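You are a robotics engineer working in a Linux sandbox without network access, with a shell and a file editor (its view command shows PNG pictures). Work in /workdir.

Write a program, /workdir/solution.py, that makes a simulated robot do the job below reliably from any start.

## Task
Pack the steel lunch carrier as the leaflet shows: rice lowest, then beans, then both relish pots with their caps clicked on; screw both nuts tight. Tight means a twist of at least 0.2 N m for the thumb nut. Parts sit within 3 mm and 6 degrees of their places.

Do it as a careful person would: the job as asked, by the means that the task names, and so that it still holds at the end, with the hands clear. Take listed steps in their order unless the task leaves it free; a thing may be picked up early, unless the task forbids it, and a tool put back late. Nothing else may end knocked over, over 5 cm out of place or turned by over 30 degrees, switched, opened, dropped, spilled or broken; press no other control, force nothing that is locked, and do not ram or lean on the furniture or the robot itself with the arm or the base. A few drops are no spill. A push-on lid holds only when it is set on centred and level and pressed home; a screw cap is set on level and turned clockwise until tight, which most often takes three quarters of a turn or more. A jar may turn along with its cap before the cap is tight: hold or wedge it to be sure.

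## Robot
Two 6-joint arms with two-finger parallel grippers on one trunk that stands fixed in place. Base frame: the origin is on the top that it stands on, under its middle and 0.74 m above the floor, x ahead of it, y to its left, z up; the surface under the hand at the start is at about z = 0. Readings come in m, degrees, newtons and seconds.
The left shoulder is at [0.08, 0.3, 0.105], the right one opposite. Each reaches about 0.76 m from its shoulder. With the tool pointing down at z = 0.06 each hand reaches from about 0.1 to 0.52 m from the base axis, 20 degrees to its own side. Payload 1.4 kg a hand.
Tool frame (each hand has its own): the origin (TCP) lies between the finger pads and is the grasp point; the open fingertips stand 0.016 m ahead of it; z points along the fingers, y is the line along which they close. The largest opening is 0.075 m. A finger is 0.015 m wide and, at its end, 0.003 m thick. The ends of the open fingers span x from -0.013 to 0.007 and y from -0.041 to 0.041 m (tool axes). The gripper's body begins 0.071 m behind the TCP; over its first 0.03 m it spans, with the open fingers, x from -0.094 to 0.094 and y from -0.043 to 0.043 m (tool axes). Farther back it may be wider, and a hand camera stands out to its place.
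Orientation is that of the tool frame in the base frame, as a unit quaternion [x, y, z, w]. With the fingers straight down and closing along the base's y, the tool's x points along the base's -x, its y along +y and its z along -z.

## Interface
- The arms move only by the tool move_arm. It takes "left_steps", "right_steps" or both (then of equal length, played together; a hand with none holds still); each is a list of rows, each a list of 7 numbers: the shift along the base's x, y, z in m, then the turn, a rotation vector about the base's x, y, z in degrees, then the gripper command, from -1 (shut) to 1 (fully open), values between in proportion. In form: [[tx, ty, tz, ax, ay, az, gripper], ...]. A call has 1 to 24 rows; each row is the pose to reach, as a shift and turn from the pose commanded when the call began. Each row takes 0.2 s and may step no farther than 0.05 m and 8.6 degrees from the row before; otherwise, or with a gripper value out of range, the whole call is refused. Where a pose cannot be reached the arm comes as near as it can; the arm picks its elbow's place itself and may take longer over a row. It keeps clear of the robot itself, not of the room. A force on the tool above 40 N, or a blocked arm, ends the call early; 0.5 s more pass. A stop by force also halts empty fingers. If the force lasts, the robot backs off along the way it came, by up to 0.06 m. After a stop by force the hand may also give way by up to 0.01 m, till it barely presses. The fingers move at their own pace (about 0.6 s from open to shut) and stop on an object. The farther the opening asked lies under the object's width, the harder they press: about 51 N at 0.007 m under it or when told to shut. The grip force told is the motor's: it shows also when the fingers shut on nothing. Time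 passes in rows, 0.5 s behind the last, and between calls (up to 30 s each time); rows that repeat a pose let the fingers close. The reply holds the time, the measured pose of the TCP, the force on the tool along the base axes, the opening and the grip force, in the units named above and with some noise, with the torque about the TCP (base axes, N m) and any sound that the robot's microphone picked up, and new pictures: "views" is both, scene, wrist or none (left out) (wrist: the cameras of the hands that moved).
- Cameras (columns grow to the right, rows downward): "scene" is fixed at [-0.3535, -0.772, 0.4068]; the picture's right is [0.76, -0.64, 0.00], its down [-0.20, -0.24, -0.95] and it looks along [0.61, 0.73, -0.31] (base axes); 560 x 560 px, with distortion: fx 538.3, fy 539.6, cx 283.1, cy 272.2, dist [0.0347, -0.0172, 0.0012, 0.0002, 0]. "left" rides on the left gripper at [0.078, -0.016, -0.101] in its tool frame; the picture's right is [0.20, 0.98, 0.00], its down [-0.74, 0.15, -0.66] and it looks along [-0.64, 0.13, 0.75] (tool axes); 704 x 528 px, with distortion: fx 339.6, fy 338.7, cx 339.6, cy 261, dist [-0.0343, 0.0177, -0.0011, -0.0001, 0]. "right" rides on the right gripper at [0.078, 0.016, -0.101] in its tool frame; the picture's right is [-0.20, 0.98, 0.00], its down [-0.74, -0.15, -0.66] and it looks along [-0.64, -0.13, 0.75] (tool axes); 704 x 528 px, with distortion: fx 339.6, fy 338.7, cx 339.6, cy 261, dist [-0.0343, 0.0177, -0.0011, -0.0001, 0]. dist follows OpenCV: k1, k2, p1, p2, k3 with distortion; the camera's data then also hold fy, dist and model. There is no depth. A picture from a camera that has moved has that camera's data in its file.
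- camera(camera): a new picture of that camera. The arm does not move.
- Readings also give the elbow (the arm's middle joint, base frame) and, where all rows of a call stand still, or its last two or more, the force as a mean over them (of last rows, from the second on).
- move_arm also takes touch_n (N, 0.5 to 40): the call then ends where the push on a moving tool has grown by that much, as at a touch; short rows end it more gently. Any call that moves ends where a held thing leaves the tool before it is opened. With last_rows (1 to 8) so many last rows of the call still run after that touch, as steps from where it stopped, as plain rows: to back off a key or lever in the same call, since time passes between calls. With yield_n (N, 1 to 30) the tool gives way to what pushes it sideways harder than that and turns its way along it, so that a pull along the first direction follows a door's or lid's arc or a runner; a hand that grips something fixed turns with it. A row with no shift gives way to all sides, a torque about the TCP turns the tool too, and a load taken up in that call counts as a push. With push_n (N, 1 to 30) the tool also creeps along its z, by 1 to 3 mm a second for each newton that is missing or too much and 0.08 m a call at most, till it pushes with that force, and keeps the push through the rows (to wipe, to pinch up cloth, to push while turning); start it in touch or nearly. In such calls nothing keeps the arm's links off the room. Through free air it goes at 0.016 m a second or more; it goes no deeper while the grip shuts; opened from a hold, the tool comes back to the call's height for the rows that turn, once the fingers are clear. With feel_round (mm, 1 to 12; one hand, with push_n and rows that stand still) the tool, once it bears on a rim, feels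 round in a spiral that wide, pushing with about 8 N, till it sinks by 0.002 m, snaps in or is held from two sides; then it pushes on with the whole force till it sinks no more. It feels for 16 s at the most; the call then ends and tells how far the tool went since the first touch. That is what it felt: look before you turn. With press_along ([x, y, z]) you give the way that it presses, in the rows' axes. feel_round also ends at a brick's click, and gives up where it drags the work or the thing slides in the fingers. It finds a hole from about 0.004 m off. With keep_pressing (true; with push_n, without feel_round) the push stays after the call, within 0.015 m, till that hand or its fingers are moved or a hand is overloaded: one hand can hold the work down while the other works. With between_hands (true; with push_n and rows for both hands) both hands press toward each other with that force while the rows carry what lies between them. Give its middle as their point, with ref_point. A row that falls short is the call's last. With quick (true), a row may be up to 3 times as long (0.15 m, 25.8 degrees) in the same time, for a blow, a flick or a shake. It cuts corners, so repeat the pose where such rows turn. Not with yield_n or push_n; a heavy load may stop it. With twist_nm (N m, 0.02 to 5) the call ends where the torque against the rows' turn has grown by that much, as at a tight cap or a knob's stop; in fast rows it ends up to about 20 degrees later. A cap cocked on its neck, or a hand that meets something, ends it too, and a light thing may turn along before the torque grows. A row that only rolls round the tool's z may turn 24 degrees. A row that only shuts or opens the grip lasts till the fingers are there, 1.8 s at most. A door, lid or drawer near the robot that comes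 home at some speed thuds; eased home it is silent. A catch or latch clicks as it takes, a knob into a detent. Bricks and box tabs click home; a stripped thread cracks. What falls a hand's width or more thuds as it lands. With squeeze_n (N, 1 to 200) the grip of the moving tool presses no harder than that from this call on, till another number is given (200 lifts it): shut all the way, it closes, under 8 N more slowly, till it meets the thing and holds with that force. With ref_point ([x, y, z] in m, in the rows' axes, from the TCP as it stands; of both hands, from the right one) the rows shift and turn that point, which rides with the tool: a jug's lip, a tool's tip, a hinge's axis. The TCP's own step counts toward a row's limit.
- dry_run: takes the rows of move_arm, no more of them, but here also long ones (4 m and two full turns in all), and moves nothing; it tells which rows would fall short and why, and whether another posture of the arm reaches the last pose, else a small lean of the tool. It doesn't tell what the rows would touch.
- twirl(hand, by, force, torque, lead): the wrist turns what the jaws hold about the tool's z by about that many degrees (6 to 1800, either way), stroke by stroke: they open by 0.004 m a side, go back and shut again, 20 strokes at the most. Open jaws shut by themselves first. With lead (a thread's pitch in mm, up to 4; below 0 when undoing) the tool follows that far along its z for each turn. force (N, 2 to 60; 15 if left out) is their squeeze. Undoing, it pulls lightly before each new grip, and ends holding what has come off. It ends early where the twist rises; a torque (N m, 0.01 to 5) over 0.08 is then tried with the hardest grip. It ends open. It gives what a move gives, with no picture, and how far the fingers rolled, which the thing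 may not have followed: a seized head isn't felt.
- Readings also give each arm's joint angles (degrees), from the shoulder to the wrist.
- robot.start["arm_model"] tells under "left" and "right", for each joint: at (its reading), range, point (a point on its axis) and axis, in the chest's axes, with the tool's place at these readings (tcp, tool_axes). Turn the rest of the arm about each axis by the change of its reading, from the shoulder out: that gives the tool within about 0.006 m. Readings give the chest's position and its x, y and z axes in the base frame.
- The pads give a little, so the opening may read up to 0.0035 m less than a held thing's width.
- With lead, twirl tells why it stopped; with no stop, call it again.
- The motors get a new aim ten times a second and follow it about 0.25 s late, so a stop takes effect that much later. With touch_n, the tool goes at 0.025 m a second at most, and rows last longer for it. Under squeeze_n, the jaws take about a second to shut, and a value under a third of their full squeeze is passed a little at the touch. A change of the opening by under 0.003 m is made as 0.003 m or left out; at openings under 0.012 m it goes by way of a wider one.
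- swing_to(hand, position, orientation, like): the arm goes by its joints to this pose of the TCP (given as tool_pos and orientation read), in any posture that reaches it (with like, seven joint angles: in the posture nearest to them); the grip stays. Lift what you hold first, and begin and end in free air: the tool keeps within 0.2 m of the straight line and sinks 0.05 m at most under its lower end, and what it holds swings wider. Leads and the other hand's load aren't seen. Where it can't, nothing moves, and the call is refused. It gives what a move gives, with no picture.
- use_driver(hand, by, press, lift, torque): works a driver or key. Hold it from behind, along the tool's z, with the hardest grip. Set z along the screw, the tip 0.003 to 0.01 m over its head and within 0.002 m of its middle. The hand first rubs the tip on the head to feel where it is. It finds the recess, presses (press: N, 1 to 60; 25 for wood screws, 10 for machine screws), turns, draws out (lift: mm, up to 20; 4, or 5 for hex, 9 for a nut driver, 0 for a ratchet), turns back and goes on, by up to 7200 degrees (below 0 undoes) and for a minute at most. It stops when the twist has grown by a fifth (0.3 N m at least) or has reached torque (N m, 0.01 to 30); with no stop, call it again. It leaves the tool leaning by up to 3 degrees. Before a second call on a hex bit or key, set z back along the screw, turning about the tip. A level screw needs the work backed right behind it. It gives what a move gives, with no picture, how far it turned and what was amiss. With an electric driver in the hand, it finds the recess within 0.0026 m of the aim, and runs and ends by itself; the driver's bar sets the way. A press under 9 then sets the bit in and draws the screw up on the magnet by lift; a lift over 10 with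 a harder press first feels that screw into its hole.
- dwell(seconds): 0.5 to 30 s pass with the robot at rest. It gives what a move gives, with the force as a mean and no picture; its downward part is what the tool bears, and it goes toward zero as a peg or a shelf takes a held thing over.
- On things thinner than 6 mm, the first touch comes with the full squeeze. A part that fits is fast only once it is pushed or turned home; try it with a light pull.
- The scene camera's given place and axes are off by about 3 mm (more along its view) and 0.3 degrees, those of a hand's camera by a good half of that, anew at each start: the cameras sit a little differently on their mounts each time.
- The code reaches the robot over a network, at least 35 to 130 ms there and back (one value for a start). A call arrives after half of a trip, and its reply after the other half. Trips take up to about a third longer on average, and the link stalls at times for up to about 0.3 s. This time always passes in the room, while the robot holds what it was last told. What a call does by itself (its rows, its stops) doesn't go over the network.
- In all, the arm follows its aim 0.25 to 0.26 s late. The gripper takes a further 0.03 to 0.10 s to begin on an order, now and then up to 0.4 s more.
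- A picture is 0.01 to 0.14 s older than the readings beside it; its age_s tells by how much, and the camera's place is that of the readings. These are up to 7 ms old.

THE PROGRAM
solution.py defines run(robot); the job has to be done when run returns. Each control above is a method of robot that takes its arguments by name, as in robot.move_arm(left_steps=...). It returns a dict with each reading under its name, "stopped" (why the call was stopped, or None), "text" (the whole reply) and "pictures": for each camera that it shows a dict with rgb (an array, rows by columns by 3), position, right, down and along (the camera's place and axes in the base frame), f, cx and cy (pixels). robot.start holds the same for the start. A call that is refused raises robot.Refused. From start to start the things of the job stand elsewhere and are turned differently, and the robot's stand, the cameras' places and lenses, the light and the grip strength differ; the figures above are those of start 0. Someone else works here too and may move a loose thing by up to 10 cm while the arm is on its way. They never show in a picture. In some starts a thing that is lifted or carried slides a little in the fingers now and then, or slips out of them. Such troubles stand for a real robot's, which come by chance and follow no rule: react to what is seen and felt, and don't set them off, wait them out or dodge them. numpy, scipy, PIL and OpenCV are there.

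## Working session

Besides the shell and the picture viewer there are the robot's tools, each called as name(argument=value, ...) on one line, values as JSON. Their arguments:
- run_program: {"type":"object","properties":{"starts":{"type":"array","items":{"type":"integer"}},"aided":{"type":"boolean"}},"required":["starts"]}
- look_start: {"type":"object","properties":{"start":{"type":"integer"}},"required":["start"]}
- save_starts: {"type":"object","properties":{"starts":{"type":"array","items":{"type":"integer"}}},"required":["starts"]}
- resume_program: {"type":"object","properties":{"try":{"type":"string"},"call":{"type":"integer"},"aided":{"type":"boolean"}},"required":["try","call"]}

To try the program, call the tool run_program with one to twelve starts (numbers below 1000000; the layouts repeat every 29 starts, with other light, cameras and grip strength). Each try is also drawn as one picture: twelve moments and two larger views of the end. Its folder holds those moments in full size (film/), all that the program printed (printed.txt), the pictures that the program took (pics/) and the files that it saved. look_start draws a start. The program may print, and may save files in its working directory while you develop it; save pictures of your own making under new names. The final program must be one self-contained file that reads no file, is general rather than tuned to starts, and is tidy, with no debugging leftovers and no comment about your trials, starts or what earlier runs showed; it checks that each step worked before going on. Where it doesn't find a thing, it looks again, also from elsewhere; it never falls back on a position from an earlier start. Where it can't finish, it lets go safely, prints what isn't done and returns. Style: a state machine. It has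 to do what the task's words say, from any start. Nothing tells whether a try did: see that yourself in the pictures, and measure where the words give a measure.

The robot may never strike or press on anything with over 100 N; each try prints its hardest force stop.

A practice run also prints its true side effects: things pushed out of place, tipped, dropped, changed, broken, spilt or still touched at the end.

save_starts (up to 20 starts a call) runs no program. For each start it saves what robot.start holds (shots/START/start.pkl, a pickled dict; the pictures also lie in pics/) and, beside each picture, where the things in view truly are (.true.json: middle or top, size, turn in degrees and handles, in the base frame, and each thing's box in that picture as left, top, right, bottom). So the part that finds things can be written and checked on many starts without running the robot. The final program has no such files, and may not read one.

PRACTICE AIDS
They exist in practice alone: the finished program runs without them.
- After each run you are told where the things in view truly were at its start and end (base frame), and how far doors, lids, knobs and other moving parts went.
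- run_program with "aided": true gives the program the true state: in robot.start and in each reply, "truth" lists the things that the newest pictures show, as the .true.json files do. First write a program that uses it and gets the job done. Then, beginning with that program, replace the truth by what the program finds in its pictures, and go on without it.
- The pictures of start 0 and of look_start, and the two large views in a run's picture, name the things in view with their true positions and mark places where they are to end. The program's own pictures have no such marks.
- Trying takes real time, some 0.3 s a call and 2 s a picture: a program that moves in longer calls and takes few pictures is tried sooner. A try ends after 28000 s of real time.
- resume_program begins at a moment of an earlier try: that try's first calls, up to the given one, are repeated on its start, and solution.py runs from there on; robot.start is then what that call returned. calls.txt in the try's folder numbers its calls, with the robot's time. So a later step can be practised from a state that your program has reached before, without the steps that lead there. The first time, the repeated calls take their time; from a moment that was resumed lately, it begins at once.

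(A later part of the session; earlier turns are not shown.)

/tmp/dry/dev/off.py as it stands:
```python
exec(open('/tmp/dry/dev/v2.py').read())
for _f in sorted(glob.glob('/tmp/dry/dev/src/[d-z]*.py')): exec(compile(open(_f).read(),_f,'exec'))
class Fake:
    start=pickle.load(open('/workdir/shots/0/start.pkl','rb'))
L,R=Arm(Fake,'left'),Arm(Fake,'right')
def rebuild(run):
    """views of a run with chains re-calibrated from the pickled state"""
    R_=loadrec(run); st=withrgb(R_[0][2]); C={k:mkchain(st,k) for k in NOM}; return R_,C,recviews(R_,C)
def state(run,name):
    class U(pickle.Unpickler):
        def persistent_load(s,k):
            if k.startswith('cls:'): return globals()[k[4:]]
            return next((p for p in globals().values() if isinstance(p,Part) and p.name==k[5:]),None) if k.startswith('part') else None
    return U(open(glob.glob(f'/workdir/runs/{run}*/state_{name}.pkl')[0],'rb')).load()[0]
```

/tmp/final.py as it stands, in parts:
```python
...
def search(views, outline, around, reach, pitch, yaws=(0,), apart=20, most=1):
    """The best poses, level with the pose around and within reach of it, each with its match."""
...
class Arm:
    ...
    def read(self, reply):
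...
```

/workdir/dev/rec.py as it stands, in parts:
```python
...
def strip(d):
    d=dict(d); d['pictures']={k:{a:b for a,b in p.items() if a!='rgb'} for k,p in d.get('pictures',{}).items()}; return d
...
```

run_program(starts=[60,62,63,64,66,69,71,72,73,75,76,77], aided=true)

```text
start 60: the program ran to its end; ended at 1872 s after 1021 calls; force stops 0; side effects: none; picture: runs/044_start60/film.png
truly, at the start (base frame, m): lunch carrier frame middle [0.215, -0.077, 0.084], turned -98.0 degrees; rice tin middle [0.205, 0.314, 0.031], turned 0.0 degrees; dished tin lid middle [0.363, 0.444, 0.015], turned 180.0 degrees; bean tin middle [0.205, 0.184, 0.031], turned 0.0 degrees; dished tin lid middle [0.363, 0.314, 0.015], turned 180.0 degrees; relish tin middle [0.205, 0.444, 0.031], turned 0.0 degrees; dished tin lid middle [0.363, 0.184, 0.015], turned 180.0 degrees; relish pot middle [0.16, -0.221, 0.02], turned 180.0 degrees; relish pot middle [0.16, -0.289, 0.02], turned 180.0 degrees; carrying bar middle [0.29, -0.266, 0.032], turned -90.0 degrees; red lunch spoon middle [0.32, -0.356, 0.078], turned -90.0 degrees; blue lunch fork middle [0.32, -0.406, 0.077], turned -90.0 degrees; relish pot cap middle [0.228, -0.221, 0.013], turned 180.0 degrees; thumb nut middle [0.16, -0.396, 0.016], turned 180.0 degrees; relish pot cap middle [0.228, -0.289, 0.013], turned 180.0 degrees; thumb nut middle [0.228, -0.396, 0.016], turned 180.0 degrees
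truly, at the end (base frame, m): lunch carrier frame middle [0.215, -0.077, 0.084], turned -99.0 degrees; rice tin middle [0.201, -0.076, 0.029], turned -99.0 degrees; dished tin lid middle [0.201, -0.074, 0.095], turned 114.0 degrees; bean tin middle [0.201, -0.074, 0.077], turned -99.0 degrees; dished tin lid middle [0.201, -0.075, 0.047], turned 153.0 degrees; relish tin middle [0.201, -0.075, 0.124], turned -99.0 degrees; dished tin lid middle [0.201, -0.074, 0.143], turned 129.0 degrees; carrying bar middle [0.202, -0.076, 0.173], turned -99.0 degrees; red lunch spoon middle [0.276, -0.056, 0.076], turned 82.0 degrees; blue lunch fork middle [0.267, -0.115, 0.075], turned 81.0 degrees; thumb nut middle [0.191, -0.138, 0.163], turned -161.0 degrees; thumb nut middle [0.21, -0.012, 0.164], turned -8.0 degrees; large green board middle [0.275, 0.314, 0.004], turned -90.0 degrees; small green board middle [0.245, -0.311, 0.019], turned -90.0 degrees; green checked napkin middle [0.552, 0.398, 0.02], its own corners [[0.562, 0.414, 0.001], [0.458, 0.465, 0.001], [0.479, 0.312, 0.001], [0.632, 0.33, 0.011]], 27% lying open; lunch carrier leaflet middle [0.535, -0.076, 0.133], turned -90.0 degrees
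relish tin: the relish tin is not where it was
The lunch carrier is packed.

start 62: the program ran to its end; ended at 1720 s after 945 calls; force stops 0; side effects: none; picture: runs/044_start62/film.png
truly, at the start (base frame, m): lunch carrier frame middle [0.197, -0.078, 0.084], turned -88.0 degrees; rice tin middle [0.205, 0.314, 0.031], turned 0.0 degrees; dished tin lid middle [0.363, 0.444, 0.015], turned 180.0 degrees; bean tin middle [0.205, 0.184, 0.031], turned 0.0 degrees; dished tin lid middle [0.363, 0.314, 0.015], turned 180.0 degrees; relish tin middle [0.205, 0.444, 0.031], turned 0.0 degrees; dished tin lid middle [0.363, 0.184, 0.015], turned 180.0 degrees; relish pot middle [0.16, -0.221, 0.02], turned 180.0 degrees; relish pot middle [0.16, -0.289, 0.02], turned 180.0 degrees; carrying bar middle [0.29, -0.266, 0.032], turned -90.0 degrees; red lunch spoon middle [0.32, -0.356, 0.078], turned -90.0 degrees; blue lunch fork middle [0.32, -0.406, 0.077], turned -90.0 degrees; relish pot cap middle [0.228, -0.221, 0.013], turned 180.0 degrees; thumb nut middle [0.16, -0.396, 0.016], turned 180.0 degrees; relish pot cap middle [0.228, -0.289, 0.013], turned 180.0 degrees; thumb nut middle [0.228, -0.396, 0.016], turned 180.0 degrees
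truly, at the end (base frame, m): lunch carrier frame middle [0.196, -0.078, 0.084], turned -88.0 degrees; rice tin middle [0.182, -0.078, 0.029], turned -88.0 degrees; dished tin lid middle [0.182, -0.078, 0.143], turned 78.0 degrees; bean tin middle [0.182, -0.078, 0.077], turned -88.0 degrees; dished tin lid middle [0.181, -0.079, 0.047], turned 153.0 degrees; relish tin middle [0.183, -0.078, 0.124], turned -88.0 degrees; dished tin lid middle [0.182, -0.078, 0.095], turned 176.0 degrees; carrying bar middle [0.182, -0.078, 0.173], turned -88.0 degrees; red lunch spoon middle [0.253, -0.046, 0.076], turned 92.0 degrees; blue lunch fork middle [0.255, -0.106, 0.075], turned 92.0 degrees; thumb nut middle [0.184, -0.142, 0.163], turned 10.0 degrees; thumb nut middle [0.18, -0.014, 0.164], turned 1.0 degrees; large green board middle [0.275, 0.314, 0.004], turned -90.0 degrees; small green board middle [0.245, -0.311, 0.019], turned -90.0 degrees; green checked napkin middle [0.552, 0.398, 0.02], its own corners [[0.562, 0.414, 0.001], [0.458, 0.465, 0.001], [0.479, 0.312, 0.001], [0.632, 0.33, 0.011]], 27% lying open; lunch carrier leaflet middle [0.512, -0.105, 0.133], turned -91.0 degrees
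lid of the rice tin: a lid nearby is not where it was
right relish pot: the right relish pot does not go home
lid of the relish tin: the lid is not in the fingers
carrying bar: the carrying bar is not in the fingers
The lunch carrier is packed.

start 63: the program ran to its end; ended at 1716 s after 883 calls; force stops 0; side effects: none; picture: runs/044_start63/film.png
truly, at the start (base frame, m): lunch carrier frame middle [0.252, -0.082, 0.084], turned -94.0 degrees; rice tin middle [0.205, 0.314, 0.031], turned 0.0 degrees; dished tin lid middle [0.363, 0.444, 0.015], turned 180.0 degrees; bean tin middle [0.205, 0.184, 0.031], turned 0.0 degrees; dished tin lid middle [0.363, 0.314, 0.015], turned 180.0 degrees; relish tin middle [0.205, 0.444, 0.031], turned 0.0 degrees; dished tin lid middle [0.363, 0.184, 0.015], turned 180.0 degrees; relish pot middle [0.16, -0.221, 0.02], turned 180.0 degrees; relish pot middle [0.16, -0.289, 0.02], turned 180.0 degrees; carrying bar middle [0.29, -0.266, 0.032], turned -90.0 degrees; red lunch spoon middle [0.32, -0.356, 0.078], turned -90.0 degrees; blue lunch fork middle [0.32, -0.406, 0.077], turned -90.0 degrees; relish pot cap middle [0.228, -0.221, 0.013], turned 180.0 degrees; thumb nut middle [0.16, -0.396, 0.016], turned 180.0 degrees; relish pot cap middle [0.228, -0.289, 0.013], turned 180.0 degrees; thumb nut middle [0.228, -0.396, 0.016], turned 180.0 degrees
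truly, at the end (base frame, m): lunch carrier frame middle [0.251, -0.081, 0.084], turned -95.0 degrees; rice tin middle [0.237, -0.079, 0.029], turned -95.0 degrees; dished tin lid middle [0.236, -0.08, 0.095], turned 119.0 degrees; bean tin middle [0.237, -0.081, 0.077], turned -95.0 degrees; dished tin lid middle [0.236, -0.079, 0.047], turned 158.0 degrees; relish tin middle [0.237, -0.08, 0.124], turned -94.0 degrees; dished tin lid middle [0.236, -0.079, 0.143], turned 133.0 degrees; carrying bar middle [0.237, -0.08, 0.173], turned -95.0 degrees; red lunch spoon middle [0.31, -0.055, 0.076], turned 86.0 degrees; blue lunch fork middle [0.306, -0.115, 0.075], turned 86.0 degrees; thumb nut middle [0.231, -0.144, 0.163], turned 111.0 degrees; thumb nut middle [0.242, -0.016, 0.164], turned -7.0 degrees; large green board middle [0.275, 0.314, 0.004], turned -90.0 degrees; small green board middle [0.245, -0.311, 0.019], turned -90.0 degrees; green checked napkin middle [0.552, 0.398, 0.02], its own corners [[0.562, 0.414, 0.001], [0.458, 0.465, 0.001], [0.479, 0.312, 0.001], [0.632, 0.33, 0.011]], 27% lying open; lunch carrier leaflet middle [0.525, -0.11, 0.133], turned -92.0 degrees
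rice tin: a relish tin nearby is not where it was
The lunch carrier is packed.

start 64: the program ran to its end; ended at 1723 s after 942 calls; force stops 0; side effects: none; picture: runs/044_start64/film.png
truly, at the start (base frame, m): lunch carrier frame middle [0.211, -0.082, 0.084], turned -88.0 degrees; rice tin middle [0.205, 0.314, 0.031], turned 0.0 degrees; dished tin lid middle [0.363, 0.444, 0.015], turned 180.0 degrees; bean tin middle [0.205, 0.184, 0.031], turned 0.0 degrees; dished tin lid middle [0.363, 0.314, 0.015], turned 180.0 degrees; relish tin middle [0.205, 0.444, 0.031], turned 0.0 degrees; dished tin lid middle [0.363, 0.184, 0.015], turned 180.0 degrees; relish pot middle [0.167, -0.243, 0.02], turned 177.0 degrees; relish pot middle [0.163, -0.311, 0.02], turned 177.0 degrees; carrying bar middle [0.294, -0.294, 0.032], turned -93.0 degrees; red lunch spoon middle [0.32, -0.386, 0.078], turned -93.0 degrees; blue lunch fork middle [0.317, -0.436, 0.077], turned -93.0 degrees; relish pot cap middle [0.235, -0.246, 0.013], turned 177.0 degrees; thumb nut middle [0.158, -0.418, 0.016], turned 177.0 degrees; relish pot cap middle [0.231, -0.314, 0.013], turned 177.0 degrees; thumb nut middle [0.226, -0.421, 0.016], turned 177.0 degrees
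truly, at the end (base frame, m): lunch carrier frame middle [0.21, -0.081, 0.084], turned -88.0 degrees; rice tin middle [0.196, -0.081, 0.029], turned -88.0 degrees; dished tin lid middle [0.196, -0.082, 0.095], turned 124.0 degrees; bean tin middle [0.196, -0.081, 0.077], turned -88.0 degrees; dished tin lid middle [0.197, -0.081, 0.047], turned 164.0 degrees; relish tin middle [0.196, -0.081, 0.124], turned -88.0 degrees; dished tin lid middle [0.197, -0.081, 0.143], turned 116.0 degrees; carrying bar middle [0.197, -0.082, 0.173], turned -88.0 degrees; red lunch spoon middle [0.267, -0.05, 0.076], turned 92.0 degrees; blue lunch fork middle [0.268, -0.109, 0.075], turned 92.0 degrees; thumb nut middle [0.198, -0.146, 0.163], turned 41.0 degrees; thumb nut middle [0.194, -0.018, 0.164], turned -5.0 degrees; large green board middle [0.275, 0.314, 0.004], turned -90.0 degrees; small green board middle [0.247, -0.337, 0.019], turned -93.0 degrees; green checked napkin middle [0.552, 0.398, 0.02], its own corners [[0.562, 0.414, 0.001], [0.458, 0.465, 0.001], [0.479, 0.312, 0.001], [0.632, 0.33, 0.011]], 27% lying open; lunch carrier leaflet middle [0.535, -0.076, 0.133], turned -90.0 degrees
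carrying bar: the carrying bar does not go home
left thumb nut: the left thumb nut does not go home
The lunch carrier is packed.

start 66: the program ran to its end; ended at 1614 s after 885 calls; force stops 0; side effects: none; picture: runs/044_start66/film.png
truly, at the start (base frame, m): lunch carrier frame middle [0.227, -0.079, 0.084], turned -91.0 degrees; rice tin middle [0.205, 0.314, 0.031], turned 0.0 degrees; dished tin lid middle [0.363, 0.444, 0.015], turned 180.0 degrees; bean tin middle [0.205, 0.184, 0.031], turned 0.0 degrees; dished tin lid middle [0.363, 0.314, 0.015], turned 180.0 degrees; relish tin middle [0.205, 0.444, 0.031], turned 0.0 degrees; dished tin lid middle [0.363, 0.184, 0.015], turned 180.0 degrees; relish pot middle [0.16, -0.289, 0.02], turned 180.0 degrees; carrying bar middle [0.29, -0.266, 0.032], turned -90.0 degrees; red lunch spoon middle [0.32, -0.356, 0.078], turned -90.0 degrees; blue lunch fork middle [0.32, -0.406, 0.077], turned -90.0 degrees; relish pot cap middle [0.228, -0.221, 0.013], turned 180.0 degrees; thumb nut middle [0.16, -0.396, 0.016], turned 180.0 degrees; relish pot cap middle [0.228, -0.289, 0.013], turned 180.0 degrees; thumb nut middle [0.228, -0.396, 0.016], turned 180.0 degrees; large green board middle [0.275, 0.314, 0.004], turned -90.0 degrees
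truly, at the end (base frame, m): lunch carrier frame middle [0.226, -0.079, 0.084], turned -92.0 degrees; rice tin middle [0.213, -0.079, 0.029], turned -92.0 degrees; dished tin lid middle [0.214, -0.08, 0.143], turned 88.0 degrees; bean tin middle [0.212, -0.079, 0.077], turned -92.0 degrees; dished tin lid middle [0.212, -0.079, 0.095], turned 143.0 degrees; relish tin middle [0.213, -0.079, 0.125], turned -92.0 degrees; dished tin lid middle [0.214, -0.08, 0.047], turned 176.0 degrees; carrying bar middle [0.213, -0.079, 0.173], turned -92.0 degrees; red lunch spoon middle [0.285, -0.052, 0.076], turned 89.0 degrees; blue lunch fork middle [0.283, -0.111, 0.075], turned 88.0 degrees; thumb nut middle [0.21, -0.143, 0.164], turned 20.0 degrees; thumb nut middle [0.214, -0.015, 0.164], turned 3.0 degrees; large green board middle [0.275, 0.314, 0.004], turned -90.0 degrees; small green board middle [0.245, -0.311, 0.019], turned -90.0 degrees; green checked napkin middle [0.552, 0.398, 0.02], its own corners [[0.562, 0.414, 0.001], [0.458, 0.465, 0.001], [0.479, 0.312, 0.001], [0.632, 0.33, 0.011]], 27% lying open; lunch carrier leaflet middle [0.535, -0.076, 0.133], turned -90.0 degrees
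The lunch carrier is packed.

start 69: the program ran to its end; ended at 1692 s after 936 calls; force stops 0; side effects: none; picture: runs/044_start69/film.png
truly, at the start (base frame, m): lunch carrier frame middle [0.212, -0.077, 0.084], turned -95.0 degrees; rice tin middle [0.205, 0.314, 0.031], turned 0.0 degrees; dished tin lid middle [0.363, 0.444, 0.015], turned 180.0 degrees; bean tin middle [0.205, 0.184, 0.031], turned 0.0 degrees; dished tin lid middle [0.363, 0.314, 0.015], turned 180.0 degrees; relish tin middle [0.205, 0.444, 0.031], turned 0.0 degrees; dished tin lid middle [0.363, 0.184, 0.015], turned 180.0 degrees; relish pot middle [0.154, -0.236, 0.02], turned -178.0 degrees; relish pot middle [0.156, -0.304, 0.02], turned -178.0 degrees; carrying bar middle [0.285, -0.278, 0.032], turned -88.0 degrees; red lunch spoon middle [0.318, -0.367, 0.078], turned -88.0 degrees; blue lunch fork middle [0.319, -0.417, 0.077], turned -88.0 degrees; relish pot cap middle [0.222, -0.234, 0.013], turned -178.0 degrees; thumb nut middle [0.159, -0.411, 0.016], turned -178.0 degrees; relish pot cap middle [0.224, -0.302, 0.013], turned -178.0 degrees; thumb nut middle [0.227, -0.409, 0.016], turned -178.0 degrees
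truly, at the end (base frame, m): lunch carrier frame middle [0.211, -0.077, 0.084], turned -96.0 degrees; rice tin middle [0.197, -0.075, 0.029], turned -96.0 degrees; dished tin lid middle [0.198, -0.075, 0.143], turned 91.0 degrees; bean tin middle [0.197, -0.075, 0.077], turned -96.0 degrees; dished tin lid middle [0.198, -0.076, 0.047], turned 155.0 degrees; relish tin middle [0.197, -0.075, 0.124], turned -96.0 degrees; dished tin lid middle [0.197, -0.075, 0.095], turned 162.0 degrees; carrying bar middle [0.198, -0.076, 0.173], turned -96.0 degrees; red lunch spoon middle [0.271, -0.053, 0.076], turned 85.0 degrees; blue lunch fork middle [0.265, -0.112, 0.075], turned 85.0 degrees; thumb nut middle [0.203, -0.012, 0.164], turned -84.0 degrees; thumb nut middle [0.19, -0.139, 0.163], turned 117.0 degrees; large green board middle [0.275, 0.314, 0.004], turned -90.0 degrees; small green board middle [0.242, -0.324, 0.019], turned -89.0 degrees; green checked napkin middle [0.552, 0.398, 0.02], its own corners [[0.562, 0.414, 0.001], [0.458, 0.465, 0.001], [0.479, 0.312, 0.001], [0.632, 0.33, 0.011]], 27% lying open; lunch carrier leaflet middle [0.539, -0.083, 0.133], turned -90.0 degrees
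fork: the fork does not go in
fork: the fork does not go home
fork: the fork does not go in
fork: the fork does not go in
The lunch carrier is packed.

start 71: the program ran to its end; ended at 1727 s after 967 calls; force stops 0; side effects: none; picture: runs/044_start71/film.png
truly, at the start (base frame, m): lunch carrier frame middle [0.193, -0.087, 0.084], turned -89.0 degrees; rice tin middle [0.205, 0.314, 0.031], turned 0.0 degrees; dished tin lid middle [0.363, 0.444, 0.015], turned 180.0 degrees; bean tin middle [0.205, 0.184, 0.031], turned 0.0 degrees; dished tin lid middle [0.363, 0.314, 0.015], turned 180.0 degrees; relish tin middle [0.205, 0.444, 0.031], turned 0.0 degrees; dished tin lid middle [0.363, 0.184, 0.015], turned 180.0 degrees; relish pot middle [0.171, -0.241, 0.02], turned 178.0 degrees; relish pot middle [0.169, -0.309, 0.02], turned 178.0 degrees; carrying bar middle [0.3, -0.289, 0.032], turned -92.0 degrees; red lunch spoon middle [0.327, -0.38, 0.078], turned -92.0 degrees; blue lunch fork middle [0.326, -0.43, 0.077], turned -92.0 degrees; relish pot cap middle [0.239, -0.242, 0.013], turned 178.0 degrees; thumb nut middle [0.166, -0.416, 0.016], turned 178.0 degrees; relish pot cap middle [0.237, -0.31, 0.013], turned 178.0 degrees; thumb nut middle [0.234, -0.417, 0.016], turned 178.0 degrees
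truly, at the end (base frame, m): lunch carrier frame middle [0.192, -0.086, 0.084], turned -89.0 degrees; rice tin middle [0.178, -0.087, 0.029], turned -89.0 degrees; dished tin lid middle [0.178, -0.087, 0.047], turned 140.0 degrees; bean tin middle [0.178, -0.086, 0.077], turned -89.0 degrees; dished tin lid middle [0.179, -0.086, 0.095], turned 139.0 degrees; relish tin middle [0.178, -0.086, 0.124], turned -89.0 degrees; dished tin lid middle [0.178, -0.086, 0.143], turned 124.0 degrees; carrying bar middle [0.178, -0.087, 0.173], turned -89.0 degrees; red lunch spoon middle [0.249, -0.056, 0.076], turned 92.0 degrees; blue lunch fork middle [0.249, -0.115, 0.075], turned 91.0 degrees; thumb nut middle [0.178, -0.151, 0.163], turned 137.0 degrees; thumb nut middle [0.176, -0.023, 0.164], turned -6.0 degrees; large green board middle [0.275, 0.314, 0.004], turned -90.0 degrees; small green board middle [0.254, -0.333, 0.019], turned -92.0 degrees; green checked napkin middle [0.552, 0.398, 0.02], its own corners [[0.562, 0.414, 0.001], [0.458, 0.465, 0.001], [0.479, 0.312, 0.001], [0.632, 0.33, 0.011]], 27% lying open; lunch carrier leaflet middle [0.535, -0.076, 0.133], turned -90.0 degrees
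lid of the bean tin: a lid nearby is not where it was
The lunch carrier is packed.

start 72: the program ran to its end; ended at 1804 s after 982 calls; force stops 0; side effects: none; picture: runs/044_start72/film.png
truly, at the start (base frame, m): lunch carrier frame middle [0.268, -0.077, 0.084], turned -80.0 degrees; rice tin middle [0.205, 0.314, 0.031], turned 0.0 degrees; dished tin lid middle [0.363, 0.444, 0.015], turned 180.0 degrees; bean tin middle [0.205, 0.184, 0.031], turned 0.0 degrees; dished tin lid middle [0.363, 0.314, 0.015], turned 180.0 degrees; relish tin middle [0.205, 0.444, 0.031], turned 0.0 degrees; dished tin lid middle [0.363, 0.184, 0.015], turned 180.0 degrees; relish pot middle [0.162, -0.249, 0.02], turned -175.0 degrees; relish pot middle [0.167, -0.317, 0.02], turned -175.0 degrees; carrying bar middle [0.295, -0.283, 0.032], turned -85.0 degrees; red lunch spoon middle [0.332, -0.37, 0.078], turned -85.0 degrees; blue lunch fork middle [0.336, -0.42, 0.077], turned -85.0 degrees; relish pot cap middle [0.229, -0.243, 0.013], turned -175.0 degrees; thumb nut middle [0.176, -0.423, 0.016], turned -175.0 degrees; relish pot cap middle [0.235, -0.311, 0.013], turned -175.0 degrees; thumb nut middle [0.244, -0.418, 0.016], turned -175.0 degrees
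truly, at the end (base frame, m): lunch carrier frame middle [0.268, -0.077, 0.084], turned -80.0 degrees; rice tin middle [0.253, -0.079, 0.029], turned -80.0 degrees; dished tin lid middle [0.254, -0.079, 0.047], turned 150.0 degrees; bean tin middle [0.254, -0.08, 0.077], turned -79.0 degrees; dished tin lid middle [0.254, -0.08, 0.095], turned 157.0 degrees; relish tin middle [0.254, -0.079, 0.124], turned -80.0 degrees; dished tin lid middle [0.255, -0.079, 0.143], turned 141.0 degrees; carrying bar middle [0.254, -0.08, 0.173], turned 100.0 degrees; red lunch spoon middle [0.319, -0.037, 0.076], turned 101.0 degrees; blue lunch fork middle [0.33, -0.096, 0.075], turned 100.0 degrees; thumb nut middle [0.265, -0.142, 0.163], turned 130.0 degrees; thumb nut middle [0.242, -0.017, 0.164], turned -24.0 degrees; large green board middle [0.275, 0.314, 0.004], turned -90.0 degrees; small green board middle [0.254, -0.332, 0.019], turned -85.0 degrees; green checked napkin middle [0.552, 0.398, 0.02], its own corners [[0.562, 0.414, 0.001], [0.458, 0.465, 0.001], [0.479, 0.312, 0.001], [0.632, 0.33, 0.011]], 27% lying open; lunch carrier leaflet middle [0.537, -0.082, 0.133], turned -90.0 degrees
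rice tin: the rice tin is not where it was
left relish pot: the relish pot does not sit in its place
left thumb nut: the right arm cannot reach there
left thumb nut: the left thumb nut does not go home
The lunch carrier is packed.

start 73: the program ran to its end; ended at 1775 s after 923 calls; force stops 0; side effects: none; picture: runs/044_start73/film.png
truly, at the start (base frame, m): lunch carrier frame middle [0.223, -0.078, 0.084], turned -93.0 degrees; rice tin middle [0.205, 0.314, 0.031], turned 0.0 degrees; dished tin lid middle [0.363, 0.444, 0.015], turned 180.0 degrees; bean tin middle [0.205, 0.184, 0.031], turned 0.0 degrees; dished tin lid middle [0.363, 0.314, 0.015], turned 180.0 degrees; relish tin middle [0.205, 0.444, 0.031], turned 0.0 degrees; dished tin lid middle [0.363, 0.184, 0.015], turned 180.0 degrees; relish pot middle [0.164, -0.224, 0.02], turned 179.0 degrees; relish pot middle [0.162, -0.292, 0.02], turned 179.0 degrees; carrying bar middle [0.293, -0.271, 0.032], turned -91.0 degrees; red lunch spoon middle [0.321, -0.361, 0.078], turned -91.0 degrees; blue lunch fork middle [0.32, -0.411, 0.077], turned -91.0 degrees; relish pot cap middle [0.232, -0.225, 0.013], turned 179.0 degrees; relish pot cap middle [0.23, -0.293, 0.013], turned 179.0 degrees; large green board middle [0.275, 0.314, 0.004], turned -90.0 degrees; small green board middle [0.247, -0.315, 0.019], turned -91.0 degrees
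truly, at the end (base frame, m): lunch carrier frame middle [0.222, -0.077, 0.084], turned -94.0 degrees; rice tin middle [0.207, -0.076, 0.029], turned -93.0 degrees; dished tin lid middle [0.207, -0.075, 0.047], turned 126.0 degrees; bean tin middle [0.207, -0.076, 0.077], turned -94.0 degrees; dished tin lid middle [0.207, -0.076, 0.095], turned 127.0 degrees; relish tin middle [0.208, -0.076, 0.124], turned -93.0 degrees; dished tin lid middle [0.207, -0.075, 0.143], turned 134.0 degrees; carrying bar middle [0.208, -0.077, 0.173], turned -94.0 degrees; red lunch spoon middle [0.281, -0.05, 0.076], turned 87.0 degrees; blue lunch fork middle [0.277, -0.11, 0.075], turned 86.0 degrees; thumb nut middle [0.203, -0.14, 0.163], turned -174.0 degrees; thumb nut middle [0.211, -0.012, 0.164], turned -3.0 degrees; large green board middle [0.275, 0.314, 0.004], turned -90.0 degrees; small green board middle [0.247, -0.315, 0.019], turned -91.0 degrees; green checked napkin middle [0.552, 0.398, 0.02], its own corners [[0.562, 0.414, 0.001], [0.458, 0.465, 0.001], [0.479, 0.312, 0.001], [0.632, 0.33, 0.011]], 27% lying open; lunch carrier leaflet middle [0.537, -0.066, 0.133], turned -91.0 degrees
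rice tin: the rice tin does not go in
lid of the bean tin: the lid is not in the fingers
fork: the fork does not go in
The lunch carrier is packed.

start 75: the program ran to its end; ended at 1711 s after 963 calls; force stops 0; side effects: none; picture: runs/044_start75/film.png
truly, at the start (base frame, m): lunch carrier frame middle [0.208, -0.083, 0.084], turned -95.0 degrees; rice tin middle [0.205, 0.314, 0.031], turned 0.0 degrees; dished tin lid middle [0.363, 0.444, 0.015], turned 180.0 degrees; bean tin middle [0.205, 0.184, 0.031], turned 0.0 degrees; dished tin lid middle [0.363, 0.314, 0.015], turned 180.0 degrees; relish tin middle [0.205, 0.444, 0.031], turned 0.0 degrees; dished tin lid middle [0.363, 0.184, 0.015], turned 180.0 degrees; relish pot middle [0.162, -0.24, 0.02], turned 179.0 degrees; relish pot middle [0.161, -0.308, 0.02], turned 179.0 degrees; carrying bar middle [0.291, -0.288, 0.032], turned -91.0 degrees; red lunch spoon middle [0.319, -0.379, 0.078], turned -91.0 degrees; blue lunch fork middle [0.318, -0.429, 0.077], turned -91.0 degrees; relish pot cap middle [0.23, -0.242, 0.013], turned 179.0 degrees; thumb nut middle [0.158, -0.415, 0.016], turned 179.0 degrees; relish pot cap middle [0.229, -0.31, 0.013], turned 179.0 degrees; thumb nut middle [0.226, -0.416, 0.016], turned 179.0 degrees
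truly, at the end (base frame, m): lunch carrier frame middle [0.207, -0.082, 0.084], turned -95.0 degrees; rice tin middle [0.194, -0.081, 0.029], turned -94.0 degrees; dished tin lid middle [0.194, -0.081, 0.047], turned 138.0 degrees; bean tin middle [0.193, -0.081, 0.077], turned -95.0 degrees; dished tin lid middle [0.193, -0.082, 0.095], turned 128.0 degrees; relish tin middle [0.193, -0.081, 0.124], turned -95.0 degrees; dished tin lid middle [0.194, -0.082, 0.143], turned 133.0 degrees; carrying bar middle [0.194, -0.081, 0.173], turned -95.0 degrees; red lunch spoon middle [0.267, -0.057, 0.076], turned 86.0 degrees; blue lunch fork middle [0.262, -0.117, 0.075], turned 86.0 degrees; thumb nut middle [0.188, -0.145, 0.163], turned 37.0 degrees; thumb nut middle [0.198, -0.017, 0.164], turned -9.0 degrees; large green board middle [0.275, 0.314, 0.004], turned -90.0 degrees; small green board middle [0.245, -0.332, 0.019], turned -91.0 degrees; green checked napkin middle [0.552, 0.398, 0.02], its own corners [[0.562, 0.414, 0.001], [0.458, 0.465, 0.001], [0.479, 0.312, 0.001], [0.632, 0.33, 0.011]], 27% lying open; lunch carrier leaflet middle [0.542, -0.084, 0.133], turned -90.0 degrees
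lid of the rice tin: the lid is not in the fingers
lid of the bean tin: the lid is not where it was
The lunch carrier is packed.

start 76: the program ran to its end; ended at 1757 s after 944 calls; force stops 0; side effects: none; picture: runs/044_start76/film.png
truly, at the start (base frame, m): lunch carrier frame middle [0.267, -0.072, 0.084], turned -85.0 degrees; rice tin middle [0.205, 0.314, 0.031], turned 0.0 degrees; dished tin lid middle [0.363, 0.444, 0.015], turned 180.0 degrees; bean tin middle [0.205, 0.184, 0.031], turned 0.0 degrees; dished tin lid middle [0.363, 0.314, 0.015], turned 180.0 degrees; relish tin middle [0.205, 0.444, 0.031], turned 0.0 degrees; dished tin lid middle [0.363, 0.184, 0.015], turned 180.0 degrees; relish pot middle [0.159, -0.253, 0.02], turned -177.0 degrees; relish pot middle [0.162, -0.32, 0.02], turned -177.0 degrees; carrying bar middle [0.291, -0.291, 0.032], turned -87.0 degrees; red lunch spoon middle [0.326, -0.379, 0.078], turned -87.0 degrees; blue lunch fork middle [0.328, -0.429, 0.077], turned -87.0 degrees; relish pot cap middle [0.227, -0.249, 0.013], turned -177.0 degrees; thumb nut middle [0.168, -0.427, 0.016], turned -177.0 degrees; relish pot cap middle [0.23, -0.317, 0.013], turned -177.0 degrees; thumb nut middle [0.236, -0.424, 0.016], turned -177.0 degrees
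truly, at the end (base frame, m): lunch carrier frame middle [0.266, -0.072, 0.084], turned -85.0 degrees; rice tin middle [0.252, -0.072, 0.029], turned -85.0 degrees; dished tin lid middle [0.253, -0.072, 0.047], turned 143.0 degrees; bean tin middle [0.251, -0.072, 0.077], turned -86.0 degrees; dished tin lid middle [0.251, -0.073, 0.095], turned 150.0 degrees; relish tin middle [0.252, -0.073, 0.124], turned -85.0 degrees; dished tin lid middle [0.253, -0.073, 0.143], turned 133.0 degrees; carrying bar middle [0.252, -0.073, 0.173], turned -85.0 degrees; red lunch spoon middle [0.321, -0.036, 0.076], turned 96.0 degrees; blue lunch fork middle [0.326, -0.096, 0.075], turned 95.0 degrees; thumb nut middle [0.257, -0.137, 0.163], turned 145.0 degrees; thumb nut middle [0.246, -0.009, 0.164], turned -16.0 degrees; large green board middle [0.275, 0.314, 0.004], turned -90.0 degrees; small green board middle [0.248, -0.338, 0.019], turned -87.0 degrees; green checked napkin middle [0.552, 0.398, 0.02], its own corners [[0.562, 0.414, 0.001], [0.458, 0.465, 0.001], [0.479, 0.312, 0.001], [0.632, 0.33, 0.011]], 27% lying open; lunch carrier leaflet middle [0.535, -0.076, 0.133], turned -90.0 degrees
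carrying bar: the carrying bar does not go home
right thumb nut: the thumb nut has slid in the fingers
The lunch carrier is packed.

start 77: the program ran to its end; ended at 1706 s after 872 calls; force stops 0; side effects: none; picture: runs/044_start77/film.png
truly, at the start (base frame, m): lunch carrier frame middle [0.238, -0.074, 0.084], turned -88.0 degrees; rice tin middle [0.205, 0.314, 0.031], turned 0.0 degrees; dished tin lid middle [0.363, 0.444, 0.015], turned 180.0 degrees; bean tin middle [0.205, 0.184, 0.031], turned 0.0 degrees; dished tin lid middle [0.363, 0.314, 0.015], turned 180.0 degrees; relish tin middle [0.205, 0.444, 0.031], turned 0.0 degrees; dished tin lid middle [0.363, 0.184, 0.015], turned 180.0 degrees; relish pot middle [0.16, -0.221, 0.02], turned 180.0 degrees; relish pot middle [0.16, -0.289, 0.02], turned 180.0 degrees; carrying bar middle [0.29, -0.266, 0.032], turned -90.0 degrees; red lunch spoon middle [0.32, -0.356, 0.078], turned -90.0 degrees; blue lunch fork middle [0.32, -0.406, 0.077], turned -90.0 degrees; relish pot cap middle [0.228, -0.221, 0.013], turned 180.0 degrees; thumb nut middle [0.16, -0.396, 0.016], turned 180.0 degrees; relish pot cap middle [0.228, -0.289, 0.013], turned 180.0 degrees; thumb nut middle [0.228, -0.396, 0.016], turned 180.0 degrees
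truly, at the end (base frame, m): lunch carrier frame middle [0.238, -0.074, 0.084], turned -88.0 degrees; rice tin middle [0.223, -0.075, 0.029], turned -88.0 degrees; dished tin lid middle [0.224, -0.074, 0.047], turned 142.0 degrees; bean tin middle [0.223, -0.074, 0.077], turned -88.0 degrees; dished tin lid middle [0.224, -0.073, 0.095], turned 148.0 degrees; relish tin middle [0.224, -0.075, 0.124], turned -88.0 degrees; dished tin lid middle [0.225, -0.075, 0.143], turned 131.0 degrees; carrying bar middle [0.224, -0.074, 0.173], turned -88.0 degrees; red lunch spoon middle [0.294, -0.043, 0.076], turned 93.0 degrees; blue lunch fork middle [0.296, -0.102, 0.075], turned 92.0 degrees; thumb nut middle [0.225, -0.139, 0.163], turned 144.0 degrees; thumb nut middle [0.221, -0.011, 0.164], turned -13.0 degrees; large green board middle [0.275, 0.314, 0.004], turned -90.0 degrees; small green board middle [0.245, -0.311, 0.019], turned -90.0 degrees; green checked napkin middle [0.552, 0.398, 0.02], its own corners [[0.562, 0.414, 0.001], [0.458, 0.465, 0.001], [0.479, 0.312, 0.001], [0.632, 0.33, 0.011]], 27% lying open; lunch carrier leaflet middle [0.534, -0.114, 0.133], turned -90.0 degrees
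The lunch carrier is packed.
```

```bash
cd /workdir/runs; for d in 044_start*; do echo "$d snaps $(grep -c snap $d/log.txt): $(python3 - $d <<'EOF'
import sys,re
L=open(sys.argv[1]+'/log.txt').read().split('=====')
out=[]
for s in L:
    if 'tightening' in s.split('\n')[0]:
        t=[l for l in s.split('\n') if l.strip().startswith('twist')]
        m=re.search(r'(True|False) \[.*?\] (-?[\d.]+)',t[-1])
        out.append('%d:%s%s'%(len(t),m.group(1)[0],m.group(2)))
    if 'relish pot' in s.split('\n')[0]:
        t=[l for l in s.split('\n') if 'TRUE' in l and 'PLACED' in l]
        if t: out.append(re.sub(r'\s+',' ',re.search(r"array\((.*?)\)",t[-1].split('TRUE')[1]).group(1)))
print(*out)
EOF
)"; done
```

```text
044_start60 snaps 2: [-21.1, -1. , 105. ] [ 23.3, -0.8, 105. ] [-23.2, -0.3, 123. ] [ 23.3, -0.8, 123. ] 146:T0.51 85:T0.46 2:T0.49 1:F0.02
044_start62 snaps 2: [-21.5, -0.2, 105. ] [ 23.6, 1.3, 105. ] [-24.5, -0.1, 123. ] [ 22.6, 1.3, 123. ] 134:T0.62 77:F0.14 1:F0.06 1:F0.06
044_start63 snaps 2: [-23. , -0.5, 105. ] [ 22. , 0.6, 105. ] [-24. , -0.6, 123. ] [ 22. , 0.6, 123. ] 139:T0.42 76:T0.46 4:T0.53 1:T0.42
044_start64 snaps 2: [-23.5, 0.9, 105. ] [ 23.5, -0.7, 105. ] [-24.5, -1.1, 123. ] [ 22.5, 0.3, 123. ] 135:T0.41 77:T0.52 1:T0.45 1:F0.02
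044_start66 snaps 2: [-21.7, -1.3, 105. ] [ 24.3, -0.5, 105. ] [-22.8, -0.3, 123. ] [ 24.3, -0.5, 123. ] 90:T0.43 80:T0.43 5:T0.41 6:T0.39
044_start69 snaps 2: [-23.9, -0. , 105. ] [ 22.3, -0. , 105. ] [-24.9, -0.1, 123. ] [ 21.4, -1.1, 123. ] 134:T0.5 78:T0.53 4:T0.56 5:T0.44
044_start71 snaps 2: [-23.2, 0.5, 105. ] [ 21.8, -0.3, 105. ] [-23.2, 0.5, 123. ] [ 22.8, -0.3, 123. ] 135:T0.61 80:F0.1 1:F-0.03 1:F0.06
044_start72 snaps 2: [-22.8, -0.2, 105. ] [ 21.7, -0.9, 105. ] [-22.6, 0.8, 123. ] [ 21.7, -0.9, 123. ] 139:F0.14 77:T0.52 1:F-0.04 1:F0.04
044_start73 snaps 2: [-24.3, -0.2, 105. ] [ 20.8, -0.8, 105. ] [-24.2, -1.2, 123. ] [ 22.8, 0.3, 123. ] 135:T0.53 76:T0.44 1:F0.09 1:F0.03
044_start75 snaps 2: [-22.9, 0.1, 105. ] [ 23.3, 0.1, 105. ] [-23.9, -0. , 123. ] [ 23.3, 0.1, 123. ] 136:T0.5 83:T0.58 1:T0.47 1:F0.03
044_start76 snaps 2: [-24.3, 0.2, 105. ] [ 22.9, 1.1, 105. ] [-21.4, -1.1, 123. ] [ 23.9, -0. , 123. ] 135:T0.44 78:T0.48 1:F0.01 1:F0.1
044_start77 snaps 2: [-22.5, -0.1, 105. ] [ 23.6, 1.3, 105. ] [-23.5, -0.1, 123. ] [ 23.6, 1.3, 123. ] 135:T0.57 76:T0.54 3:T0.44 1:F0.07
```

```bash
cd /workdir/runs; python3 - <<'EOF'
import re
for d in ('044_start66','044_start62','044_start72'):
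  L=open(d+'/log.txt').read().split('=====')
  print(d)
  for s in L:
    h=s.split('\n')[0]
    if 'tightening' in h:
        t=[l for l in s.split('\n') if l.strip().startswith('twist')]
        print(' ',h[:32],[ (re.search(r'(True|False) \[.*?\] (-?[\d.]+)',l).group(2)) for l in t[-14:]], re.sub(r'\s+',' ',t[-1])[:110])
EOF
grep -A3 "second tightening" 044_start72/log.txt | head -0; grep "  # .*torque" 044_start72/log.txt | cut -c1-220; grep "run down" 044_start66/log.txt 044_start62/log.txt
```

```text
044_start66
   tightening of the right thumb n ['0.02', '0.18', '0.2', '0.22', '0.19', '0.22', '0.23', '0.22', '0.31', '0.35', '0.29', '0.36', '0.37', '0.43']  twist 2 2.0 True [-1.68 1.21 -2.12 -0.56 0.39 2.25] 0.43 [ 1.8 -1.1 7. ]
   tightening of the left thumb nu ['0.21', '0.22', '0.23', '0.21', '0.24', '0.21', '0.26', '0.24', '0.34', '0.31', '0.34', '0.3', '0.37', '0.43']  twist 2 57.0 True [-4.1 -1.76 -1.3 -0.93 0.79 2.92] 0.43 [ 1.3 -2.3 7.2]
   second tightening of the right  ['0.26', '0.26', '0.22', '0.33', '0.41']  twist 0 94.0 True [-0.41 1.06 -1.37 -0.32 -0.43 3.04] 0.41 [ 1.3 -0.3 9.4]
   second tightening of the left t ['0.15', '0.27', '0.34', '0.38', '0.35', '0.39']  twist 0 105.0 True [-0.95 -0.15 -1.75 -0.02 -0.14 2.84] 0.39 [0.8 1.4 8.6]
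044_start62
   tightening of the right thumb n ['0.23', '0.22', '0.2', '0.23', '0.23', '0.24', '0.19', '0.25', '0.29', '0.29', '0.33', '0.28', '0.31', '0.62']  twist 4 5.0 True [-1.75 0.34 -0.67 -0.66 0.57 3.79] 0.62 [ 2.3 -2.3 7. ]
   tightening of the left thumb nu ['0.14', '0.14', '0.17', '0.18', '0.18', '0.19', '0.2', '0.23', '0.18', '0.22', '0.2', '0.22', '0.33', '0.14']  twist 2 61.0 False [-0.78 -0.46 -0.18 -0.24 -0.05 5.59] 0.14 [ 1.2 -0.6 0.6]
   second tightening of the right  ['0.06']  twist 0 105.0 False [-0.17 0.29 -0.25 -0.04 -0.42 3.46] 0.06 [ 0.7 -0.7 0.4]
   second tightening of the left t ['0.06']  twist 0 125.0 False [ 0.48 -0.23 0.35 0.05 -0.04 3.03] 0.06 [ 0.7 -0.3 0.6]
044_start72
   tightening of the right thumb n ['0.22', '0.19', '0.25', '0.27', '0.19', '0.25', '0.29', '0.3', '0.3', '0.33', '0.22', '0.26', '0.37', '0.14']  twist 4 -9.0 False [-1.2 1.23 -0.24 -0.65 0.02 5.67] 0.14 [-0.7 -1.6 -0.3]
   tightening of the left thumb nu ['0.14', '0.18', '0.15', '0.18', '0.2', '0.15', '0.17', '0.16', '0.15', '0.16', '0.22', '0.18', '0.23', '0.52']  twist 2 22.0 True [ 0.58 -0.22 0.47 -0.59 -0.19 3.32] 0.52 [ 1.7 -2.3 8. ]
   second tightening of the right  ['-0.04']  twist 0 95.0 False [ 0.36 -0.28 -0.18 -0.02 -0.41 2.69] -0.04 [-0.2 -0.6 0.5]
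   second tightening of the left t ['0.04']  twist 0 110.0 False [ 0.11 0.28 -0.08 0.32 -0.3 3.52] 0.04 [ 0.8 0.2 -0.9]
  # 794 move_arm stopped in row 3 (right hand): the torque grew by the amount asked; the commanded pose is now the measured one
  # 910 move_arm stopped in row 3 (right hand): the torque grew by the amount asked; the commanded pose is now the measured one
  # 925 move_arm stopped in row 3 (right hand): the torque grew by the amount asked; the commanded pose is now the measured one
044_start66/log.txt:  run down (125, 0) 162.0 15
044_start66/log.txt:  run down (110, -15) 162.0 15
044_start62/log.txt:  run down (125, 5) 162.0 16
044_start62/log.txt:  run down (105, -5) 162.0 18
```

```bash
cd /workdir/dev; cat dry.py; cat off.py; cat ed.py; grep -h "  found" ../runs/04[1-4]*/log.txt ../runs/039*/log.txt | sed 's/  */ /g' | cut -c1-90
```

```text
# kinematics-only run of the state machine on saved layouts
exec(open('/workdir/dev/off.py').read())
LOG=[]
def say(*a): LOG.append(a); VERB and print(*a)
VERB=os.environ.get('V'); drawn=checkpoint=lambda *a:None; force=chance=truth=lambda *a:''
NAMES={'rice tin':RICE,'bean tin':BEANS,'relish tin':RELISH,'dished tin lid':LID,'relish pot':POT,'relish pot cap':CAP,'thumb nut':NUT,'carrying bar':BAR,'red lunch spoon':SPOON,'blue lunch fork':FORK}
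class FR:
    n=0
    class Refused(Exception): pass
def play(s,path,touching=False,**o):
    for q in path:
        if s.room(q)<-3: say('BODY',s.room(q)); s.reply={'stopped':None}; return False
        s.q=s.aim=q
    s.robot.n+=1; s.robot.rows+=len(path); s.twist=.5 if o.get('twist_nm',0)>.3 else 0; s.heard+='snap'; return True
def grip(s,opening,**o): s.opening=opening; s.width=opening or (np.mean(s.widths) if s.load else 0)
Arm.play=play; Arm.grip=grip; Arm.allows=lambda s,T,k:s.room(s.solve(T))>k-3
by_its_ears=lambda v,T:T; find_mount=lambda v:None; View=lambda *a:None; fit_alone=lambda *a:1
class P(Packer):
    def close_look(s,arm): arm.load and setattr(arm.load,'pose',arm.pose@arm.hold)
    def see_loose(s,*a): pass
    def see_carrier(s,arm,b): s.close_look(arm)
    def see_packed(s): s.step.thing.pose=s.seat; return True
    def find_carrier(s,arm): pass
def layout(n):
    T=[]
    for f in sorted(glob.glob(f'/workdir/shots/{n}/**/*.true.json',recursive=True)):
        d=json.load(open(f))
        for t in (d if isinstance(d,list) else d.get('things',d.get('truth'))):
            if not any(u['name']==t['name'] and norm(vec(*u['centre'])-t['centre'])<.005 for u in T): T.append(t)
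    return T
def world(n,st,rng):
    r=FR(); r.start=st; r.rows=0; W=P(r); dx=-rng.uniform(-3,14)*X
    for a in (W.left,W.right): a.chain.calibration[3:6]=rng.uniform(-1,1,3)*vec(7,2.5,3)*DEG
    T=layout(n)
    for t in T:
        c=vec(*t['centre'])*1000+dx
        if t['name'] in NAMES: W.things.append(Thing(NAMES[t['name']],upright((*c[:2],8),t['yaw'])))
        if 'frame' in t['name']: W.frame=Thing(FRAME,upright((*c[:2],0),t['yaw'])@pose((0,-14.1,0)))
    # complete the tray from its pattern
    bar=next(t for t in W.things if t.part is BAR)
    for part,xs in ((POT,((-45,-130),(23,-130))),(CAP,((-45,-62),(23,-62))),(NUT,((130,-130),(130,-62)))):
        for x,y in xs:
            B=upright(bar.at,wrap(yaw_of(bar.pose)+90,180)-90)@pose((x,y,0))
            if not any(t.part is part and norm(t.at-B[:3,3])<15 for t in W.things): W.things.append(Thing(part,B))
    for a in (W.left,W.right): W.floors[a]=cv2.convexHull(np.array([t.at[:2] for t in W.things if t.at[1]*a.chain.foot[1]>0],np.float32))
    assert len(W.things)==15,(n,[t.part.name for t in W.things])
    W.things.append(W.frame); W.packed.append(W.frame); W.rest(W.left); W.go(W.right,W.right.leaned(hand_pose(*W.FRAME_VIEWS['right'][1]))); return W
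if 'LIB' not in globals():
    import io,contextlib
    S=dict(shots()); seed=int(os.environ.get('SEED',0))
    for n in map(int,sys.argv[1:]):
        if n not in S: continue
        LOG.clear(); t0=time.time(); W=world(n,S[n],np.random.default_rng(n+100*seed)); out=io.StringIO(); W.steps=W.steps[:int(os.environ.get("STEPS",99))]
        with contextlib.redirect_stdout(sys.stdout if VERB else out): W.run(W.next_step)
        g=[(round(float(a[2]),1),a[1]) for a in LOG if a[0]=='  grasp' and a[2]<4]; c=[round(float(a[1]),1) for a in LOG if a[0]=='  carry' and a[1]<3 and a[1]!=0]
        from collections import Counter
        print(n,W.frame.at[:2].round(),round(yaw_of(W.frame.pose)),'%ds'%(time.time()-t0),'narrow',[int(a[1][0]) for a in LOG if a[0]=='  narrow'],'aside',sum(a[0]=='  spot' for a in LOG),'arc',[a[1][0]-a[1][1] for a in LOG if a[0]=='  run down'],g,c,{k[:70]:v for k,v in Counter(out.getvalue().split('\n')).items() if k and 'is packed' not in k},flush=True)
exec(open('/workdir/dev/v2.py').read())
for _f in sorted(glob.glob('/workdir/dev/src/[d-z]*.py')): exec(compile(open(_f).read(),_f,'exec'))
class Fake:
    start=pickle.load(open('/workdir/shots/0/start.pkl','rb'))
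L,R=Arm(Fake,'left'),Arm(Fake,'right')
def rebuild(run):
    """views of a run with chains re-calibrated from the pickled state"""
    R_=loadrec(run); st=withrgb(R_[0][2]); C={k:mkchain(st,k) for k in NOM}; return R_,C,recviews(R_,C)
def state(run,name):
    class U(pickle.Unpickler):
        def persistent_load(s,k):
            if k.startswith('cls:'): return globals()[k[4:]]
            return next((p for p in globals().values() if isinstance(p,Part) and p.name==k[5:]),None) if k.startswith('part') else None
    return U(open(glob.glob(f'/workdir/runs/{run}*/state_{name}.pkl')[0],'rb')).load()[0]
def sub(f,a,b,n=1):
    import glob
    f=glob.glob('/workdir/dev/src/'+f+'*')[0]
    s=open(f).read(); assert s.count(a)==n,(f,a,s.count(a)); open(f,'w').write(s.replace(a,b))
 found lid 0 8.0 [335.09 180.8 8.09] -1.57 0.94
 found carrying bar 1 8.0 [ 298.4 -202.84 7.96] 58.71 0.82
 found cap 0 8.0 [ 194.19 -359.86 7.95] 67.44 0.76
 found bean tin 1 8.0 [207.91 156.87 8.09] -1.49 0.7
 found relish tin 0 8.0 [188.37 348.17 7.94] 0.32 0.86
 found lid 1 8.0 [332.23 184.39 8.01] -0.47 0.76
 found lid 0 8.0 [392.29 414.41 7.85] 13.7 0.98
 found carrying bar 0 8.0 [ 300.83 -268.56 7.98] 89.23 0.68
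 found relish tin 0 8.0 [243.82 422.38 7.8 ] -1.4 0.35
 found lid 4 8.0 [280.27 207.41 7.98] 0.1 0.99
 found rice tin 1 8.0 [230.38 309.7 7.98] -0.32 0.83
 found lid 0 8.0 [346.63 310.12 8.04] 7.27 0.96
 found lid 0 8.0 [363.06 439.55 8.08] 23.68 0.95
 found lid 0 8.0 [344.13 391.19 8.04] -0.49 0.99
 found fork 1 8.0 [ 315.28 -402.49 8. ] 125.49 0.6
 found lid 0 8.0 [349.69 372.68 7.83] 0.45 0.98
 found lid 0 8.0 [354.56 311.51 8.09] 0.35 0.98
```

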